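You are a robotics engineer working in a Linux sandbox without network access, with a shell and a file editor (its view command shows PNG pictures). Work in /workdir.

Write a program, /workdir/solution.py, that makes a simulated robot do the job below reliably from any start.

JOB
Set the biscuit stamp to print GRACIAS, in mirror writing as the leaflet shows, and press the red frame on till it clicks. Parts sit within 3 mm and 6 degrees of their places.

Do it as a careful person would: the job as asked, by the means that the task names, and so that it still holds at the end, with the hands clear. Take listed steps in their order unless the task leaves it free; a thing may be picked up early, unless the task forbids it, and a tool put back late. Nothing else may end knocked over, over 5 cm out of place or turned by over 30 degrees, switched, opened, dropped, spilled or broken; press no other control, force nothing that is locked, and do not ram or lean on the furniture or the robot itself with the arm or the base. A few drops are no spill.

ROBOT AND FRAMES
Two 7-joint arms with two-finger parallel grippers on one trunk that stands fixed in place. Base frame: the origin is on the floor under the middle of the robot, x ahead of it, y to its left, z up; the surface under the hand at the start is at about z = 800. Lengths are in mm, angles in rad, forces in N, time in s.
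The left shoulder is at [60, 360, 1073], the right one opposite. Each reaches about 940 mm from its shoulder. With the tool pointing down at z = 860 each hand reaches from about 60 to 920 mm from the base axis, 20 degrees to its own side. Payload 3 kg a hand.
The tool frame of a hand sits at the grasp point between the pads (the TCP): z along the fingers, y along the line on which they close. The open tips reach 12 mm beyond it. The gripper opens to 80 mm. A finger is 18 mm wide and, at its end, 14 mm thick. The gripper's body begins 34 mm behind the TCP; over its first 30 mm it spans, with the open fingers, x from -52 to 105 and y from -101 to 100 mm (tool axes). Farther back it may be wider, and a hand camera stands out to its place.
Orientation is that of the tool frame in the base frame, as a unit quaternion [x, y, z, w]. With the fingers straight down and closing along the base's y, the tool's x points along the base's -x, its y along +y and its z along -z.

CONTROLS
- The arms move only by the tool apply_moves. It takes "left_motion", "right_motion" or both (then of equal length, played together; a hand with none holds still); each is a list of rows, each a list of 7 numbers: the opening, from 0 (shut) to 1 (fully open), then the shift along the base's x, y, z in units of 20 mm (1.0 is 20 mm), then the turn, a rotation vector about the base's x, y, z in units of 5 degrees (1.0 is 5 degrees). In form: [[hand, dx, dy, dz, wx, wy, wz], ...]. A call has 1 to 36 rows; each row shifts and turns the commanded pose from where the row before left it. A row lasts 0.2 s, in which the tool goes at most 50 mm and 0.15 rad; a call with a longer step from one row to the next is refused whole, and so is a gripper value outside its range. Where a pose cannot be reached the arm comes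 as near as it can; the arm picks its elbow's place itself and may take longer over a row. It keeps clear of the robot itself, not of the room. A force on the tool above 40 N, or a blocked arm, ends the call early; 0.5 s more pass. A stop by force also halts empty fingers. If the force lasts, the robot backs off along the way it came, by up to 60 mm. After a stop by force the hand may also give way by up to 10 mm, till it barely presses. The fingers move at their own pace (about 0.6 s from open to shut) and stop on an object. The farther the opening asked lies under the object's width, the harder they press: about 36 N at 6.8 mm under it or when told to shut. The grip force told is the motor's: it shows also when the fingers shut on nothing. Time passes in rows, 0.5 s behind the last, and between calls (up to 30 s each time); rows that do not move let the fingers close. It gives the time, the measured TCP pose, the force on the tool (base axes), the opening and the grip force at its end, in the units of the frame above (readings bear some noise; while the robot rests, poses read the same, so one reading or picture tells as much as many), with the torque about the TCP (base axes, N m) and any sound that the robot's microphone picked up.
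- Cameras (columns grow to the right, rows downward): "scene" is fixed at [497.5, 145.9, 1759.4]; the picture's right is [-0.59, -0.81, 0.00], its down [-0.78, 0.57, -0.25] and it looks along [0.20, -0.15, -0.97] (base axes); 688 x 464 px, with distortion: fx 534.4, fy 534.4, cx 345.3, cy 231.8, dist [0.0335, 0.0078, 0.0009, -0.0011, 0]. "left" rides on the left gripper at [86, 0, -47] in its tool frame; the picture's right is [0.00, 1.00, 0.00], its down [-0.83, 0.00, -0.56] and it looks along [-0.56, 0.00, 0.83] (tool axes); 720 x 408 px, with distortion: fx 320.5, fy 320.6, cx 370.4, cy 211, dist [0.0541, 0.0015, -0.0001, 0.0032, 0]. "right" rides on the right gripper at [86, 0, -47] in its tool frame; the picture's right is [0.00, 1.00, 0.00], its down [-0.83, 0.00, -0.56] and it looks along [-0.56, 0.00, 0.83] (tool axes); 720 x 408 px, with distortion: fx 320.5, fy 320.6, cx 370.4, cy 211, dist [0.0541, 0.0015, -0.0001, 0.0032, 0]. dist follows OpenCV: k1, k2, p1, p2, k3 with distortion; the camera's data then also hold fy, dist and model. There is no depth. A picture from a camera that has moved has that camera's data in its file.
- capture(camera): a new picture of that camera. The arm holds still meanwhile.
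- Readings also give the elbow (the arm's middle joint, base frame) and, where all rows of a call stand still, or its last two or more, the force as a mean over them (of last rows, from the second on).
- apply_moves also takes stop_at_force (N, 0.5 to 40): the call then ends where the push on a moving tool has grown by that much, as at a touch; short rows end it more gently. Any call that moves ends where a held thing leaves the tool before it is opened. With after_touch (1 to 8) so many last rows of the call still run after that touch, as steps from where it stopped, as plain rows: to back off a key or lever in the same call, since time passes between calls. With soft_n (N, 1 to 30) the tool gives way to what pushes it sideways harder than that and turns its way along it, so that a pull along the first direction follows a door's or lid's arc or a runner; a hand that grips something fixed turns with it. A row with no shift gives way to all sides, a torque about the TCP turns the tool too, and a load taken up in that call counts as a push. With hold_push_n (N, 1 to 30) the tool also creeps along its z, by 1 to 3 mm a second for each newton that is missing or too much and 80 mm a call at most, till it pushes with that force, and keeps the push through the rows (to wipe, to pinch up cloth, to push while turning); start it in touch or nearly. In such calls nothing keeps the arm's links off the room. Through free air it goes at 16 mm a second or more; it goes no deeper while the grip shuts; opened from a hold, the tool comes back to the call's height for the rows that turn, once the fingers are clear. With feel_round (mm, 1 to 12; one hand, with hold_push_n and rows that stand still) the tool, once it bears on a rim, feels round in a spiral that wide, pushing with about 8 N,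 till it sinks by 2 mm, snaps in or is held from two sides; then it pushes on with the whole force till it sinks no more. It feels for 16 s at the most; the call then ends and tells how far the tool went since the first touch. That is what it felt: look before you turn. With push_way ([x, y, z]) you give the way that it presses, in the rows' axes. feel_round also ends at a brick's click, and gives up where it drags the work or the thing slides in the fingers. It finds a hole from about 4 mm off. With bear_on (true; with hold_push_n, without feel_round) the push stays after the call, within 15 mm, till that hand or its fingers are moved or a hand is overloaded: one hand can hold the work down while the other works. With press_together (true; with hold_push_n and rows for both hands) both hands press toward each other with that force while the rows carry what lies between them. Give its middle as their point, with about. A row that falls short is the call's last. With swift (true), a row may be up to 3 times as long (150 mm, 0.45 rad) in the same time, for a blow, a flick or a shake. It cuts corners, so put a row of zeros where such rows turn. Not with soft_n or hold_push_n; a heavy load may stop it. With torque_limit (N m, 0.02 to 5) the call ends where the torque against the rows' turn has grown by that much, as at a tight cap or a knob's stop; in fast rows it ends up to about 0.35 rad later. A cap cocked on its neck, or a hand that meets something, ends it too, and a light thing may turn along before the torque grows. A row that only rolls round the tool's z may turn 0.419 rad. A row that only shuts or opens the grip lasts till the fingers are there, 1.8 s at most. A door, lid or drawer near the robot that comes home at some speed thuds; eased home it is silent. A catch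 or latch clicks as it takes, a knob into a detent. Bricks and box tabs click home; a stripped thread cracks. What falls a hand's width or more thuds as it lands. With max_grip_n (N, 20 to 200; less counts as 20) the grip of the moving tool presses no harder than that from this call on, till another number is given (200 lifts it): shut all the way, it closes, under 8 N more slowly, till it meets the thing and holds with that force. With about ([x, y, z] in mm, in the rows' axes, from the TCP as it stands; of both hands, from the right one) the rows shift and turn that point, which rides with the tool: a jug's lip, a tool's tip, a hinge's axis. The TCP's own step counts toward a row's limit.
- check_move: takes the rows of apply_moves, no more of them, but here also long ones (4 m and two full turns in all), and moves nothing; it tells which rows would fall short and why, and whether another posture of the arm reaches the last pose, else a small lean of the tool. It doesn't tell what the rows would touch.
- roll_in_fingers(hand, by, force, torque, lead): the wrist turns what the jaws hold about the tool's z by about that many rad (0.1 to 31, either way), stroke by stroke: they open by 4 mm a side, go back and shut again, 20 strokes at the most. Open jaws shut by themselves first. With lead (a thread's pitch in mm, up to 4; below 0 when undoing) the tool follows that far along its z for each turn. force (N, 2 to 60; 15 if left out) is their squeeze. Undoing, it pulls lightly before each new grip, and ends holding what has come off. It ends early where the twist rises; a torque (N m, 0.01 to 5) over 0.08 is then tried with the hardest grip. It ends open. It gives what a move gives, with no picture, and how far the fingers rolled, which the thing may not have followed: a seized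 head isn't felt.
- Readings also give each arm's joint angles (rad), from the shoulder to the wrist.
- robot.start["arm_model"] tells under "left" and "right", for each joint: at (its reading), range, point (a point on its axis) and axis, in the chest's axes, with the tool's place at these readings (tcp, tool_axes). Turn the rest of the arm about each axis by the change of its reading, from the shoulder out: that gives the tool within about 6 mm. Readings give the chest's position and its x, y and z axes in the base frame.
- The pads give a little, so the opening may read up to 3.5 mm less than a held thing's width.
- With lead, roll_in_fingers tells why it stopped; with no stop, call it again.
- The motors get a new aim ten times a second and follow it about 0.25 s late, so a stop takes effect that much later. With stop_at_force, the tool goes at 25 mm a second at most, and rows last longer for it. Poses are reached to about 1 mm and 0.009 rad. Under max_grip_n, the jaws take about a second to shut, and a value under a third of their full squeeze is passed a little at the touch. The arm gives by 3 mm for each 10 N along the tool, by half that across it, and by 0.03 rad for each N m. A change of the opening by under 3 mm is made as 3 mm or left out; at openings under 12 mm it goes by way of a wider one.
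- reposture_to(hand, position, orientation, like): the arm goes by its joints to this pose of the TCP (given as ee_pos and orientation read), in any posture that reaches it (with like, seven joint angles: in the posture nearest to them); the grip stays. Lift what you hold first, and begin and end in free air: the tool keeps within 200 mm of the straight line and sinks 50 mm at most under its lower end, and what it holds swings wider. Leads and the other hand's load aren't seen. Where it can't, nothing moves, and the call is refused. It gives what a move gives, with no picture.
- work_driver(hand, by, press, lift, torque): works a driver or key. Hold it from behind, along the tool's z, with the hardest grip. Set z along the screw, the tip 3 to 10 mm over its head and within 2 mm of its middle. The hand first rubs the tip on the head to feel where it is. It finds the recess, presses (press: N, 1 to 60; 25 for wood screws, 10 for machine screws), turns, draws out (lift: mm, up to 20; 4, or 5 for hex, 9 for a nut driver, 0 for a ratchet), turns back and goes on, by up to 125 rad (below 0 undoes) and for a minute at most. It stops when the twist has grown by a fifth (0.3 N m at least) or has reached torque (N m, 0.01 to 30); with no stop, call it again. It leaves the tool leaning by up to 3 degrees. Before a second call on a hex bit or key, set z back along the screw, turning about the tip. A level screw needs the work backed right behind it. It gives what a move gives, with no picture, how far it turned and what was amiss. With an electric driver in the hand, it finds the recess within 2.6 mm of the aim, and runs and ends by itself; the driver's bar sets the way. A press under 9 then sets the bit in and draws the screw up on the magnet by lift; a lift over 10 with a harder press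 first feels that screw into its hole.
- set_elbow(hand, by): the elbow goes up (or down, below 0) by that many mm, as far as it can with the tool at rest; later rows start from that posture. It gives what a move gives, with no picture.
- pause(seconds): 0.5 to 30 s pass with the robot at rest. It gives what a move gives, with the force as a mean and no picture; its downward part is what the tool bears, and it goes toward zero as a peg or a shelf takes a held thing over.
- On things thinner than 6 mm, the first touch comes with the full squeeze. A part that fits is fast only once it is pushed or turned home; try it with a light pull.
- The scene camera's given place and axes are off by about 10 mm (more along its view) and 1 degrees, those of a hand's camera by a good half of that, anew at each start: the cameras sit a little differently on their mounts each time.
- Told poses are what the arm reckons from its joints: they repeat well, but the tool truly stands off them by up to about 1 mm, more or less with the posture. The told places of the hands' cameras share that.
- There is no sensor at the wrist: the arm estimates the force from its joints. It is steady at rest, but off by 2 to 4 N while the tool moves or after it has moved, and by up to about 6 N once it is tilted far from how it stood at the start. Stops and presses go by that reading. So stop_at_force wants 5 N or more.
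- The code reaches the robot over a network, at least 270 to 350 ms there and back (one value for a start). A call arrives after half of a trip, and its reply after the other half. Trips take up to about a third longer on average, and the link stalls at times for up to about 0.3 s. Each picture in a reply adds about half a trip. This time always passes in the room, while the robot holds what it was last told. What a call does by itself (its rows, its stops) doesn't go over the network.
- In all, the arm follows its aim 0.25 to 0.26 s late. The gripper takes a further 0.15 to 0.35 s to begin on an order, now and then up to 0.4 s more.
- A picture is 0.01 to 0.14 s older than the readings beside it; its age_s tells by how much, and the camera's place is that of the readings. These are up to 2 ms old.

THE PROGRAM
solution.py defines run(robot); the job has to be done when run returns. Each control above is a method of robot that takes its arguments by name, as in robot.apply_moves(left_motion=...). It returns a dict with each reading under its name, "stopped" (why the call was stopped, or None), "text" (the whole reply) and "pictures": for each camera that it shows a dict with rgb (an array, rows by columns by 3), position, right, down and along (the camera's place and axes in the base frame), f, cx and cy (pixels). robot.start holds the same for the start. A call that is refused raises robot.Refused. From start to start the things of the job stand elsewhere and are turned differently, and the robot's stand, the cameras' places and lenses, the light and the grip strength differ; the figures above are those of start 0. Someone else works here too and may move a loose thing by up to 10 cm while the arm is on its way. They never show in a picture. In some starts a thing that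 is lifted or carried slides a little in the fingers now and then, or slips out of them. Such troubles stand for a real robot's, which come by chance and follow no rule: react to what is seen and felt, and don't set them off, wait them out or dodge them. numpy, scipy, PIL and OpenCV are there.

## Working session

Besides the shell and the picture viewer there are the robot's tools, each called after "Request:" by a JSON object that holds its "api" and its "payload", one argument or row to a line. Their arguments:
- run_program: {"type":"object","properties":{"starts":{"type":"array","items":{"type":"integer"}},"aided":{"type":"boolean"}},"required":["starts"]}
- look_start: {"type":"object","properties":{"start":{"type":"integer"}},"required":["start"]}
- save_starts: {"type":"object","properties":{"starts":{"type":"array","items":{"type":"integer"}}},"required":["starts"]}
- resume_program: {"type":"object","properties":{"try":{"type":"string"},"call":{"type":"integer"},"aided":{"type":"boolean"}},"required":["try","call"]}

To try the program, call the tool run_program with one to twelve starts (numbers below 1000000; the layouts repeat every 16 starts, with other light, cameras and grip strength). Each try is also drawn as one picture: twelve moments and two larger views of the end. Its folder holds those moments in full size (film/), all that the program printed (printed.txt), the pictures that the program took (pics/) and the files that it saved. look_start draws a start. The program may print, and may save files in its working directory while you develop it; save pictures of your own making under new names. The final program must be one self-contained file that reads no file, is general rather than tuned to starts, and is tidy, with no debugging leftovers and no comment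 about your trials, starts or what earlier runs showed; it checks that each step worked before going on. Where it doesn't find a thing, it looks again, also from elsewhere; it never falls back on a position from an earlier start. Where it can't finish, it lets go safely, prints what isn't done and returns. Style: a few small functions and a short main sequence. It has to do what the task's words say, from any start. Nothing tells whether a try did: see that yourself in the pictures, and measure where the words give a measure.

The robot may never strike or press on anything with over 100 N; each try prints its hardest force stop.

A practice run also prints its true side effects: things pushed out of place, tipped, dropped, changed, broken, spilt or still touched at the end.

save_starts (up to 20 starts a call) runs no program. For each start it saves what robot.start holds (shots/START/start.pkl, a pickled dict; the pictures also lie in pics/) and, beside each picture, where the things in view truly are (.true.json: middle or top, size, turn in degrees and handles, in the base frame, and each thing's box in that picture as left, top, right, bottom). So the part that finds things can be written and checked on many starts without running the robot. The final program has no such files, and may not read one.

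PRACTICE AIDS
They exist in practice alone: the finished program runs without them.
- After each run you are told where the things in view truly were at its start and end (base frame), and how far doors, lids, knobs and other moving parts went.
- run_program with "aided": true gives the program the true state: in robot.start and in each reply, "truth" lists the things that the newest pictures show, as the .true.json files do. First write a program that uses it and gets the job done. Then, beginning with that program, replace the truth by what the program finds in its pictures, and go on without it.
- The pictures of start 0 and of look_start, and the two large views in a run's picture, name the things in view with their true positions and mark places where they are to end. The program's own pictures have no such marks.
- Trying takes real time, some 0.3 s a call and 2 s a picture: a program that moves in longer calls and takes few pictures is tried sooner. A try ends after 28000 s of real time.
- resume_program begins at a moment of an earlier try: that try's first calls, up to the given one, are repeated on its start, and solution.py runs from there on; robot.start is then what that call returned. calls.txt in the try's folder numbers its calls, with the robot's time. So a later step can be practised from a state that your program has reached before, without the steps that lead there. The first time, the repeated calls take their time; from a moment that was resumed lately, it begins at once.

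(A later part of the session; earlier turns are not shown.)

```bash
cd /workdir && ls && wc -l src/*.py && cat mk.sh
```

```text
brief.py
dbg.py
devlib.py
ed.py
fake.py
letters.pkl
m1.pkl
m1.py
m2.py
meas.py
mk.sh
mkx.sh
off.py
pics
runs
shots
solution.py
src
src_v1
src_v2
start0
t1.py
t10.py
t11.py
t12.py
t13.py
t14.py
t15.py
t16.py
t17.py
t18.py
t19.py
t2.py
t20.py
t21.py
t22.py
t23.py
t24.py
t3.py
t4.py
t5.py
t6.py
t7.py
t8.py
t9.py
things
things.pkl
tools.py
v
   95 src/a_geom.py
  236 src/b_view.py
  264 src/c_find.py
   17 src/c_find0.py
   75 src/core0.py
  275 src/d_arm.py
  179 src/e_plan.py
  397 src/f_job.py
   21 src/x_elbow.py
   24 src/x_state.py
   54 src/x_survey.py
    9 src/x_try.py
   45 src/z_dev.py
 1691 total
cd /workdir; cat src/a_geom.py src/b_view.py src/c_find.py src/d_arm.py src/e_plan.py src/f_job.py src/z_dev.py > solution.py; python3 -m pyflakes solution.py 2>/dev/null; python3 -c "import solution"
```

```bash
cd /workdir && cat src/a_geom.py src/b_view.py
```

```text
"""Set the biscuit stamp to GRACIAS and press its frame on.

Lengths are in mm, angles in degrees, and poses are 4 x 4 matrices in the base frame.
"""
from collections import namedtuple
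from contextlib import suppress
from copy import copy
from itertools import product

import cv2
import numpy as np
from numpy.linalg import inv, norm
from scipy.spatial.transform import Rotation

WORD = "GRACIAS"
TABLE = 800.0
ROUNDS = 6


class Trouble(Exception):
    """A step did not go as planned."""


class NoWay(Trouble):
    """A step can't be planned as things stand."""


# ---------------------------------------------------------------- geometry

def shift(x=0.0, y=0.0, z=0.0):
    T = np.eye(4)
    T[:3, 3] = x, y, z
    return T


def turn(x=0.0, y=0.0, z=0.0):
    T = np.eye(4)
    T[:3, :3] = cv2.Rodrigues(np.radians([x, y, z]))[0]
    return T


def placed(T, point):
    """The orientation of T at another point."""
    return shift(*(point - T[:3, 3])) @ T


def nudged(T, step):
    """T shifted by step[:3] and turned about its origin by step[3:], in base axes."""
    return placed(turn(*step[3:]) @ T, T[:3, 3] + step[:3])


def step_between(A, B):
    spin = Rotation.from_matrix(B[:3, :3] @ A[:3, :3].T).as_rotvec()
    return np.r_[B[:3, 3] - A[:3, 3], np.degrees(spin)]


def apply(T, points):
    return np.asarray(points) @ T[:3, :3].T + T[:3, 3]


def dot(a, b):
    return (a * b).sum(-1, keepdims=True)


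def unit(a):
    return a / norm(a, axis=-1, keepdims=True)


def lean_of(T):
    """The angle between the z axis of T and straight up."""
    return np.degrees(np.arccos(np.clip(T[2, 2], -1, 1)))


def box(x, y, z0, z1):
    return (-x, -y, z0), (x, y, z1)


def walls(x, y, inner_x, inner_y, z0, z1):
    """The four boxes round an opening."""
    return [((-x, -y, z0), (x, -inner_y, z1)), ((-x, inner_y, z0), (x, y, z1)),
            ((-x, -y, z0), (-inner_x, y, z1)), ((inner_x, -y, z0), (x, y, z1))]


def corners(boxes):
    return np.array([c for low, high in boxes for c in product(*zip(low, high))], float)


def lattice(low, high, gap):
    """Points on the faces of a box."""
    axes = [np.linspace(a, b, int(np.ceil((b - a) / gap)) + 1) for a, b in zip(low, high)]
    points = np.array(list(product(*axes)))
    return points[((points == low) | (points == high)).any(1)]


DOWN = turn(y=180)


# ---------------------------------------------------------------- pictures

def sample(image, uv):
    maps = uv.reshape(-1, uv.shape[-2], 2).astype(np.float32)
    values = cv2.remap(image, maps, None, cv2.INTER_LINEAR, borderMode=cv2.BORDER_REPLICATE)
    return values.reshape(uv.shape[:-1] + image.shape[2:])


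def told_pose(picture):
    u, _, vt = np.linalg.svd(np.array([picture[k] for k in ("right", "down", "along")]).T)
    T = shift(*picture["position"])
    T[:3, :3] = u @ vt
    return T


class Camera:
    """A camera, with the corrections for its place and its colour cast."""

    FIRMNESS = (0.3, 0.3, 0.3, 2, 2, 2)

    def __init__(self, robot, name):
        self.robot, self.name, self.mount, self.cast = robot, name, np.eye(4), 0.0

    def look(self):
        return View(self, self.robot.capture(camera=self.name)["pictures"][self.name])


class View:
    """One picture with its geometry."""

    FIRMNESS = (2, 2, 2, 12, 12, 12)

    def __init__(self, camera, picture):
        self.camera, self.told, self.mount = camera, told_pose(picture), np.eye(4)
        self.focal = np.array([picture["f"], picture["fy"]])
        self.centre = np.array([picture["cx"], picture["cy"]])
        self.dist = picture["dist"]
        self.image = cv2.GaussianBlur(picture["rgb"].astype(np.float32), (0, 0), 0.6)
        log = np.log(self.image + 8)
        self.blue = log[..., 2] - log[..., 1]
        self.warmth = log[..., 0] - log[..., 1] + 0.6 * self.blue
        self.maps = {}
        self.uncover()

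    def map(self, colour):
        if (colour, self.camera.cast) not in self.maps:
            self.maps[colour, self.camera.cast] = colour(self).astype(np.float32)
        return self.maps[colour, self.camera.cast]

    @property
    def pose(self):
        return self.told @ self.camera.mount @ self.mount

    def project(self, points):
        local = apply(inv(self.pose), points)
        x, y = (local[..., i] / np.maximum(local[..., 2], 1) for i in (0, 1))
        k1, k2, p1, p2, k3 = self.dist
        r2 = np.minimum(x * x + y * y, 4)
        gain = 1 + r2 * (k1 + r2 * (k2 + r2 * k3))
        return self.centre + self.focal * np.stack([x * gain + 2 * p1 * x * y + p2 * (r2 + 2 * x * x),
                                                    y * gain + 2 * p2 * x * y + p1 * (r2 + 2 * y * y)], -1)

    def uncover(self):
        self.open = np.pad(np.ones(np.subtract(self.blue.shape, 8), np.float32), 4)

    def outline(self, points):
        return cv2.convexHull(self.project(points).clip(-3000, 3000).round().astype(np.int32))

    def cover(self, points):
        """Mark the outline of these points as not to be looked at."""
        cv2.fillConvexPoly(self.open, self.outline(points), 0)

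    def shows(self, uv):
        return sample(self.open, uv) > 0.99


def ramp(values, low, high):
    return np.clip((values - low) / (high - low), 0, 1)


def green(view):
    return ramp(view.warmth - view.camera.cast, -0.2, -0.4)


def scarlet(view):
    return ramp(view.warmth - view.camera.cast, 0.4, 0.7)


def foreign(view):
    """Neither board nor table; nan where the frame is in the way."""
    colour = (1 - green(view)) * ramp(view.warmth - view.camera.cast, 0.2, 0.1)
    return np.where(scarlet(view) > 0.3, np.nan, colour)


def pale(view):
    return foreign(view) * ramp(view.blue, -0.45, -0.3)


def dark(view):
    return -view.image.mean(2)


def grid(xs, ys, z):
    return np.stack(np.broadcast_arrays(xs[:, None], ys[None], z), -1).astype(float)


# ---------------------------------------------------------------- fitting shapes to edges

def ring(x, y, z, middle=0.0):
    points = [(middle + i * x, j * y, z) for i, j in ((-1, -1), (1, -1), (1, 1), (-1, 1))]
    return [(points[i - 1], points[i]) for i in range(4)]


def posts(x, y, z0, z1):
    return [((i, j, z0), (i, j, z1)) for i in (-x, x) for j in (-y, y)]


class Shape:
    """The boxes that make up a part, and points along the edges that show in the given tone."""

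    def __init__(self, boxes, edges, gap, tone=lambda view: view.image):
        self.boxes, self.corners, self.tone = np.array(boxes, float), corners(boxes), tone
        points, ways = [], []
        for a, b in np.array(edges, float):
            count = max(2, round(norm(b - a) / gap))
            points += list(np.linspace(a, b, count + 2)[1:-1])
            ways += [(b - a) / norm(b - a)] * count
        self.points, self.ways = np.array(points), np.array(ways)


class Thing:
    def __init__(self, shape, pose, letter=None):
        self.shape, self.pose, self.letter = shape, pose, letter

    @property
    def place(self):
        return self.pose[:3, 3]

    def hides(self, points, eye):
        T = inv(self.pose)
        points = apply(T, points)[:, None]
        ray = apply(T, eye) - points + 1e-9
        a, b = (self.shape.boxes[:, 0] + 0.15 - points) / ray, (self.shape.boxes[:, 1] - 0.15 - points) / ray
        enter, leave = np.minimum(a, b).max(2), np.maximum(a, b).min(2)
        return ((leave > np.maximum(enter, 0)) & (enter < 1)).any(1)


def stamp(filled):
    """The wooden block with its tray, and with tiles in these pockets."""
    boxes = [box(95, 28, -39, -12)] + walls(81, 17.5, 75.5, 13.5, -13, 0)
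    boxes += [((x + 9.5, -17, -13), (x + 12.5, 17, 0)) for x in POCKETS[1:]]
    edges = ring(81, 17.5, 0) + ring(81, 17.5, -12) + posts(81, 17.5, -12, 0)
    for index, x in enumerate(POCKETS):
        if index in filled:
            boxes += list(TILE.boxes + (x, 0, -9))
        edges += ring(8.9, 10.95, 12, x) if index in filled else ring(9.5, 13.5, 0, x) + ring(9.5, 13.5, -9, x)
    return Shape(boxes, edges, 2)


POCKETS = range(66, -67, -22)  # the first letter is on the right, as a stamp prints mirrored
BOARD = Shape([box(220, 140, -11.5, -0.5)], ring(220, 140, -0.5) + ring(220, 140, -11), 10, lambda v: 150 * v.warmth)
LEAFLET = Shape([box(210, 163, -1, 0)], ring(210, 163, 0), 10, lambda v: 150 * v.warmth)
TILE = Shape([box(8.9, 12.9, 0.1, 11), box(8.9, 10.9, 10, 21)],
             ring(8.9, 12.9, 0.1) + ring(8.9, 12.95, 11)[1::2] + ring(8.9, 10.95, 21)
             + posts(8.95, 12.95, 0, 11) + posts(8.95, 10.95, 11, 21), 1.5)
BLOCK = stamp([])
TRAY = Shape([box(95, 28, -39, -12), box(81, 17.5, -13, -0.1)], ring(81, 17.5, 0), 3, lambda v: 150 * v.blue)
FRAME = Shape(walls(85.5, 22.3, 77, 12.5, 16, 19.5) + walls(85.5, 22.3, 82.5, 19.5, 0, 17),
              ring(85.5, 22.3, 0) + ring(85.5, 22.3, 19.5) + posts(85.5, 22.3, 0, 19.5)
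              + ring(77, 12.5, 19.5) + ring(77, 12.5, 16), 3)


def edge_offsets(image, uv, normal, reach):
    """How far along each normal the nearest clear edge lies, and whether there is one."""
    steps = np.arange(-reach - 1, reach + 1.01, 0.5)
    line, side = uv[:, None] + normal[:, None] * steps[:, None], normal[:, None, ::-1] * (-1.2, 1.2)
    profile = sum(sample(image, line + k * side) for k in (-1, 0, 1)).reshape(len(uv), len(steps), -1) / 3
    slope, steps = norm(profile[:, 2:] - profile[:, :-2], axis=2), steps[2:-2]
    a, b, c = slope[:, :-2], slope[:, 1:-1], slope[:, 2:]
    merit = np.where((b >= a) & (b >= c) & (b > 4), np.minimum(b, 25) * np.exp(-(steps / reach) ** 2), 0)
    best = np.arange(len(uv)), merit.argmax(1)
    a, b, c = a[best], b[best], c[best]
    return steps[best[1]] + 0.25 * (a - c) / np.minimum(a - 2 * b + c, -1e-6), merit[best] > 0


def edge_terms(thing, view, reach, others):
    """Offsets of a thing's edges in a picture, and how they change as the thing moves."""
    points = apply(thing.pose, thing.shape.points)
    uv = view.project(points)
    seen = view.shows(uv)
    for other in [thing] + [o for o in others if o is not thing]:
        seen[seen] = ~other.hides(points[seen], view.pose[:3, 3])
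    if not seen.any():
        return np.zeros((0, 3)), np.zeros((0, 3)), np.zeros(0), 0
    points, uv = points[seen], uv[seen]
    slopes = (view.project(points[:, None] + 0.1 * np.eye(3)) - uv[:, None]) / 0.1
    along = np.einsum("ni,nij->nj", thing.shape.ways[seen] @ thing.pose[:3, :3].T, slopes)
    normal = along[:, ::-1] * (1, -1) / norm(along, axis=1)[:, None]
    offset, found = edge_offsets(thing.shape.tone(view), uv, normal, reach)
    return points[found], np.einsum("nij,nj->ni", slopes, normal)[found], offset[found], len(points)


def fit(things, views, reaches, others=(), cameras=(), firmness=(0.1, 0.1, 0.1, 0.05, 0.05, 0.05)):
    """Move things, and the mounts of these cameras or views, till the edges lie on those in the pictures.

    Returns the share of the edge points that then agree.
    """
    first = [t.pose for t in things]
    prior = np.r_[np.tile(firmness, len(things)), np.ravel([c.FIRMNESS for c in cameras])] ** 2
    for reach in reaches:
        rows, offsets, total = [], [], 0
        for (i, thing), view in product(enumerate(things), views):
            points, slope, offset, count = edge_terms(thing, view, reach, others)
            row = np.zeros((len(points), len(things) + len(cameras), 6))
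            row[:, i] = np.c_[slope, np.radians(np.cross(points - thing.place, slope))]
            for j, camera in enumerate(cameras, len(things)):
                if camera in (view, view.camera):
                    axes, eye = view.pose[:3, :3], view.pose[:3, 3]
                    row[:, j] = -np.c_[slope @ axes, np.radians(np.cross(points - eye, slope)) @ axes]
            rows.append(row.reshape(len(points), len(prior)))
            offsets.append(offset)
            total += count
        J, offset = np.concatenate(rows), np.concatenate(offsets)
        gone = np.concatenate([step_between(T, t.pose) for T, t in zip(first, things)]
                              + [step_between(np.eye(4), c.mount) for c in cameras])
        step = np.zeros(len(prior))
        for _ in range(6):
            weight = 1 / (1 + ((offset - J @ step) / max(0.4, reach / 3)) ** 2)
            step = np.linalg.solve(J.T @ (J * weight[:, None]) + np.diag(prior), J.T @ (weight * offset) - prior * gone)
        for thing, part in zip(things, step.reshape(-1, 6)):
            thing.pose = nudged(thing.pose, part)
        for camera, part in zip(cameras, step.reshape(-1, 6)[len(things):]):
            camera.mount = camera.mount @ nudged(np.eye(4), part)
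    return (abs(offset - J @ step) < 0.8).sum() / (total + 20)
```

```bash
cd /workdir && cat src/c_find.py
```

```text
# ---------------------------------------------------------------- finding things

CLOSE = (8, 6, 4, 3, 2, 2)  # how many pixels edges are sought, step by step, in a close picture


def gather(views, colour, points):
    """How much each point has a colour in each view; nan where it does not show."""
    uvs = [view.project(points) for view in views]
    return np.array([np.where(v.shows(uv), sample(v.map(colour), uv), np.nan) for v, uv in zip(views, uvs)])


def mean_of(values, weights=1.0):
    weights = np.isfinite(values) * weights
    return (np.nan_to_num(values) * weights).sum(0) / np.maximum(weights.sum(0), 1e-6)


def mostly(values):
    """A mean over views in which the few that say no count for more."""
    return mean_of(values, 1 / (np.nan_to_num(values) + 0.25))


def find_board(views):
    """The green board, with its y axis toward the leaflet."""
    points = grid(np.arange(200, 1200, 2), np.arange(-700, 700, 2), TABLE + 12)
    mask = cv2.morphologyEx(np.uint8(mean_of(gather(views, green, points)) > 0.5), cv2.MORPH_OPEN, disc(2))
    outlines = cv2.findContours(mask, cv2.RETR_EXTERNAL, cv2.CHAIN_APPROX_SIMPLE)[0]
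    (j, i), size, angle = cv2.minAreaRect(max(outlines, key=cv2.contourArea))
    yaw = 90 - angle if size[0] > size[1] else -angle
    poses = [shift(*points[round(i), round(j)]) @ turn(z=yaw + half) for half in (0, 180)]
    beyond = grid(np.arange(-150, 150, 10), np.arange(200, 280, 10), 30)
    return Thing(BOARD, max(poses, key=lambda T: mean_of(gather(views, pale, apply(T, beyond))).mean()))


def calibrate(views, cameras):
    """Find the board, and correct the cameras till all views agree on it."""
    board = find_board([view for view in views if view.camera.name != "scene"])
    fit([board], views, (30, 20, 12, 6, 3, 2, 2), cameras=cameras, firmness=(0.01, 0.01, 3, 10, 10, 0.01))
    fit([board], views, (3, 2, 2), cameras=views, firmness=(10, 10, 10, 30, 30, 30))
    top = apply(board.pose, grid(np.arange(-200, 200, 10), np.arange(-120, 120, 10), 0))
    for camera in cameras:
        camera.cast = np.nanmedian(gather([v for v in views if v.camera is camera], lambda v: v.warmth, top)) + 0.53
    return board


def redness(frame, views):
    """How well the outline of the frame agrees with what is red in the pictures."""
    both, either = 0, 1e-6
    for view in views:
        mask, red = np.zeros_like(view.open), view.map(scarlet) * view.open
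        for part in frame.shape.boxes:
            cv2.fillConvexPoly(mask, view.outline(apply(frame.pose, corners([part]))), 1)
        near = cv2.dilate(mask, np.ones((41, 41)))
        both, either = both + (mask * red).sum(), either + np.maximum(mask * view.open, red * near).sum()
    return both / either


def best_fit(shape, guesses, views, reaches, others=(), support=lambda thing: 0, **options):
    """The fit, from several first guesses, that edges and other support speak for most; and the share of its edges that agree."""
    things = [Thing(shape, T) for T in guesses]
    fits = [(thing, fit([thing], views, reaches, others, **options)) for thing in things]
    return max(fits, key=lambda pair: pair[1] + support(pair[0]))


def find_leaflet(views, board):
    """The leaflet, which leans back from a foot behind the board."""
    def standing(x, y):
        return board.pose @ shift(x, y, -9) @ turn(52.4) @ shift(0, 163)

    def contrast(T, inside, outside):
        return np.subtract(*(mean_of(gather(views, pale, apply(T, points))).mean() for points in (inside, outside)))

    foot, sides = grid(np.arange(-160, 160, 8), np.arange(2, 8, 2), 0), grid(np.array([-1, 1]), np.arange(-160, -60, 4), 0)
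    y = max(range(140, 260, 3), key=lambda y: contrast(standing(0, y), foot - (0, 163, 0), -foot - (0, 163, 0)))
    x = max(range(-90, 90, 3), key=lambda x: contrast(standing(x, y), sides * (206, 1, 1), sides * (214, 1, 1)))
    leaflet = Thing(LEAFLET, standing(x, y))
    fit([leaflet], views, (5, 3, 2, 2), [board], firmness=(0.3, 0.3, 10, 10, 10, 0.3))
    return leaflet


def surface(board, points):
    """The height of the board or the table under each point."""
    return board.place[2] - 12 * (abs(apply(inv(board.pose), points)[..., :2]) > (220, 140)).any(-1)


def table_map(views, colour, board, leaflet, height, gap, width):
    """A map, in the board's axes, of the things of a colour that reach this height and are under this width."""
    points = apply(board.pose, grid(np.arange(-420, 420, gap), np.arange(-380, 220, gap), 0))
    points[..., 2] = surface(board, points) + height
    local = apply(inv(leaflet.pose), points)
    shown = gather(views, colour, points)
    blank = (local[..., 2] < 2) & (abs(local[..., 0]) < 212) | (np.isfinite(shown).sum(0) < 2)
    colours = np.where(blank, 1, mostly(shown)).astype(np.float32)
    return cv2.morphologyEx(colours, cv2.MORPH_TOPHAT, np.ones((width // gap + 1,) * 2)) * ~blank, points


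def find_bar(colours, points, length, width):
    """The pose, on the table, of the rectangle that stands out best on a map with 2 mm cells."""
    best = -1, None
    for yaw in range(0, 180, 3):
        along, across, _ = np.moveaxis(abs(apply(turn(z=-yaw), grid(*[np.arange(-110, 111, 2)] * 2, 0))), -1, 0)
        inner = (along < length / 2) & (across < width / 2)
        outer = (along < length / 2 + 10) & (across < width / 2 + 10) & ~inner
        scores = cv2.filter2D(colours, -1, inner / inner.sum() - 0.7 * outer / outer.sum())
        if scores.max() > best[0]:
            best = scores.max(), shift(*points[np.unravel_index(scores.argmax(), scores.shape)][:2], TABLE) @ turn(z=yaw)
    way = points[1, 0] - points[0, 0]
    return best[1] @ turn(z=np.degrees(np.arctan2(way[1], way[0])))


def find_block(views, board, leaflet, others):
    T = find_bar(*table_map(views, foreign, board, leaflet, 18, 2, 90), 190, 56)
    guesses = [T @ shift(z=z) @ turn(y=tilt) for z, tilt in ((39, 0), (51, 0), (48, 5), (48, -5))]
    block = Thing(BLOCK, best_fit(TRAY, guesses, views, (10, 6, 4, 3, 2), others)[0].pose)
    return block, fit([block], views, (2, 1.5, 1.5), others)


def find_frame(views, board, leaflet, others):
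    T = find_bar(*table_map(views, scarlet, board, leaflet, 15, 2, 80), 171, 44)
    rests = (0, 0, 0), (12, 0, 0), (7, 16, 0), (7, -16, 0), (8, 0, 7), (8, 0, -7)
    guesses = [T @ shift(x, y, z) @ turn(a, b) for x, y, (z, a, b) in product((-3, 3), (-4, 0, 4), rests)]
    return best_fit(FRAME, guesses, views, (5, 4, 3, 2, 1.5, 1.5), others, lambda frame: redness(frame, views))


# ---------------------------------------------------------------- letter tiles

def arc(x, y, rx, ry, first, last):
    angles = np.radians(np.linspace(first, last, 24))
    return list(np.c_[x + rx * np.cos(angles), y + ry * np.sin(angles)])


BOWL = [(4.6, -8.2), (4.6, 8.1)] + arc(-1, 3.75, 4.2, 4.35, 90, 270) + [(4.6, -0.6)]
HOOK = [(-4.5, 5.3), (-2.5, 7.5), (0, 8), (3, 7.4), (4.8, 4.3), (4, 1.5), (0, 0)]
STROKES = {  # the middle lines of the mirrored letters, as seen from above
    "G": [arc(0, 0, 6, 8.2, 135, -180) + [(0, -0.5)]],
    "R": [BOWL, [(-0.4, -1), (-5.7, -8.2)]],
    "A": [[(-6.1, -8.2), (0, 8.2), (6.2, -8.2)], [(-4, -2.8), (4, -2.8)]],
    "C": [arc(-0.5, 0, 6, 8.2, 135, -135)],
    "I": [[(0, -8), (0, 8)], [(-3, 8.1), (3, 8.1)], [(-3, -8.1), (3, -8.1)]],
    "S": [HOOK, np.negative(HOOK)],
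    "U": [[(5.1, 8.1)] + arc(0, -3, 5.1, 5.4, 0, -180) + [(-5.1, 8.1)]],
    "P": [BOWL],
    "E": [[(-5, 8.1), (4.8, 8.1), (4.8, -8.1), (-5, -8.1)], [(4.8, 0), (-3.3, 0)]],
}
REVERSIBLE = ("I", "S")
FACE = grid(np.arange(-9.5, 9.6, 0.5), np.arange(-11.5, 11.6, 0.5), 22.2)
RESTS = [turn(), turn(y=90), turn(y=-90), turn(90), turn(-90), turn(180)]
MIDDLE = np.array([0, 0, 10.5])


def glyph(letter):
    lines = [np.int32(np.array(line)[:, ::-1] * 10 + (100, 80)) for line in STROKES[letter]]
    return cv2.GaussianBlur(cv2.polylines(np.zeros((161, 201), np.float32), lines, False, 1, 26), (0, 0), 8)[::5, ::5].copy()


GLYPHS = {letter: glyph(letter) for letter in STROKES}


def read_letter(tile, views, others):
    """Give a tile the letter on its face, and turn it so that this stands along its y axis.

    Returns how much the face speaks for the tile's pose: above zero for a clear letter, below for a blank.
    """
    keys = [(letter, way) for letter, way in product(GLYPHS, (1, -1)) if way == 1 or letter not in REVERSIBLE]
    points, scores, weights = apply(tile.pose, FACE), [np.zeros(len(keys))], [1e-6]
    for view, face in zip(views, gather(views, dark, points)):
        ray = view.pose[:3, 3] - tile.place
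        facing = unit(ray) @ tile.pose[:3, 2]
        hidden = any(o.hides(points[::19, ::23].reshape(-1, 3), view.pose[:3, 3]).mean() > 0.3 for o in others)
        if facing > 0.3 and np.isfinite(face).all() and not hidden:
            scores.append([cv2.matchTemplate(np.float32(face[::way, ::way]), GLYPHS[letter], cv2.TM_CCOEFF_NORMED).max()
                           for letter, way in keys])
            weights.append((facing * view.focal[0] / norm(ray)) ** 2)
    matches = np.average(scores, 0, weights)
    if matches.max() > 0.65:
        tile.letter, way = keys[matches.argmax()]
        tile.pose = tile.pose @ turn(z=90 - 90 * way)
    return 0.5 * min(sum(weights), 1) * (matches.max() - 0.55)


def tile_spots(views, board, leaflet, others):
    """Poses, with their yaw up to a quarter turn, of the small pale things on board and table."""
    colours, points = table_map(views, pale, board, leaflet, 15, 1, 44)
    known = Relief().among(others)
    colours[known.under(points, known.narrow) > TABLE] = 0
    strength = cv2.GaussianBlur(cv2.morphologyEx(colours, cv2.MORPH_OPEN, disc(5)), (0, 0), 6)
    spots = []
    for i, j in np.argwhere((strength > 0.45) & (strength == cv2.dilate(strength, disc(13)))):
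        patch = cv2.GaussianBlur(cv2.getRectSubPix(colours, (41, 41), (float(j), float(i))), (0, 0), 1)
        slope = np.dot((1, 1j), np.reshape(np.gradient(patch), (2, -1)))
        yaw = np.angle((abs(slope) ** 2 * np.exp(4j * np.angle(slope))).sum(), deg=True) / 4
        spots.append(placed(board.pose, points[i, j]) @ turn(z=yaw))
    return spots


def resting(T, point, height):
    """A tile turned like T, with its middle over the point and its lowest corner at this height."""
    middle, lowest = T[:3, :3] @ MIDDLE, (TILE.corners @ T[2, :3]).min()
    return placed(T, np.r_[point[:2] - middle[:2], height - lowest])


def settled(T):
    """How a tile that is let go at this pose comes to rest: tipped onto its nearest face."""
    axis = abs(T[2, :3]).argmax()
    tip = Rotation.align_vectors([(0, 0, 1)], [T[:3, axis] * np.sign(T[2, axis])])[0].as_rotvec()
    lowest = min(apply(T, TILE.corners), key=lambda corner: corner[2])
    return shift(*lowest) @ turn(*np.degrees(tip)) @ shift(*-lowest) @ T


def levelled(T):
    """The pose of a tile that is seen to be nearly level, made exactly so."""
    return settled(T) if abs(T[2, :3]).max() > 0.995 else T


def find_tile(spot, views, board, others):
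    """The tile at a spot: standing if that fits, else lying, else leaning on something; or None."""
    point = spot[:3, 3]
    heights = {surface(board, point + (x, y, 0)) for x, y in product((-14, 14), repeat=2)}
    standing = [turn(z=yaw) @ rest for rest in RESTS[::5] for yaw in range(0, 180, 30)]
    lying = [turn(z=yaw) @ rest for rest in RESTS[1:4:2] for yaw in range(0, 360, 30)]
    leaning = [turn(*lean) @ T for T in standing[:6] + lying[::3] for lean in ((28, 0), (-28, 0), (0, 28), (0, -28))]
    best = 0.62, None
    for turns, firmness in ((standing[:6:3], 1), (standing + lying, 1), (leaning, 0.05)):
        for T, height in product(turns, heights):
            tile = Thing(TILE, resting(spot @ T, point, height))
            agreement = fit([tile], views, (5, 4, 3, 2, 1.5), others, firmness=(0.1, 0.1, firmness, firmness, firmness, 0.05))
            if agreement > best[0] - 0.2:
                best = max(best, (agreement + read_letter(tile, views, others), tile), key=lambda pair: pair[0])
        if best[0] > 0.76:
            break
    return best


def tile_at(pose, views, others):
    """The tile that stands at this pose, if there is one."""
    tile = Thing(TILE, pose)
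    agreement = fit([tile], views, (3, 2), others, firmness=(3,) * 6)
    merit = agreement + read_letter(tile, views, others)
    note('  pocket', tile.letter, agreement, merit, step_between(pose, tile.pose))
    return tile if tile.letter and merit > 0.45 else None


def bare_relief(board, leaflet, relief):
    """The relief with board and leaflet on it."""
    relief.add(apply(board.pose, BOARD.corners))
    for y in range(-163, 163, 4):
        relief.add(apply(leaflet.pose, corners([((-211, y, 0), (211, y + 4, 0))])))
    relief.add(apply(leaflet.pose, corners([((-211, 163, 0), (211, 163, -90))])))
    return relief


def find_relief(views, board, leaflet, things):
    """All that stands about but for these things: what is small counts as low, what is wide or unseen as tall."""
    relief, movable = Relief(), Relief().among([*things, leaflet])
    cells = grid(*(low + np.arange(2, size, 4) for low, size in zip(Relief.CORNER, Relief.SIZE)), TABLE)
    filled = movable.under(cells, movable.wide) == TABLE
    for level, width, overhang, height in ((16, 3, 0, 44), (45, 13, 2, 120)):
        points = cells + (0, 0, level)
        unseen = ~np.any([view.shows(view.project(points)) for view in views], 0)
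        filled &= (mostly(gather(views, foreign, points)) > 0.45) | unseen
        filled = cv2.dilate(cv2.erode(np.uint8(filled), np.ones((width, width))), np.ones((width + 2 * overhang,) * 2)) > 0
        relief.heights[np.kron(filled, np.ones((4, 4), bool))] = TABLE + height
    return bare_relief(board, leaflet, relief)
```

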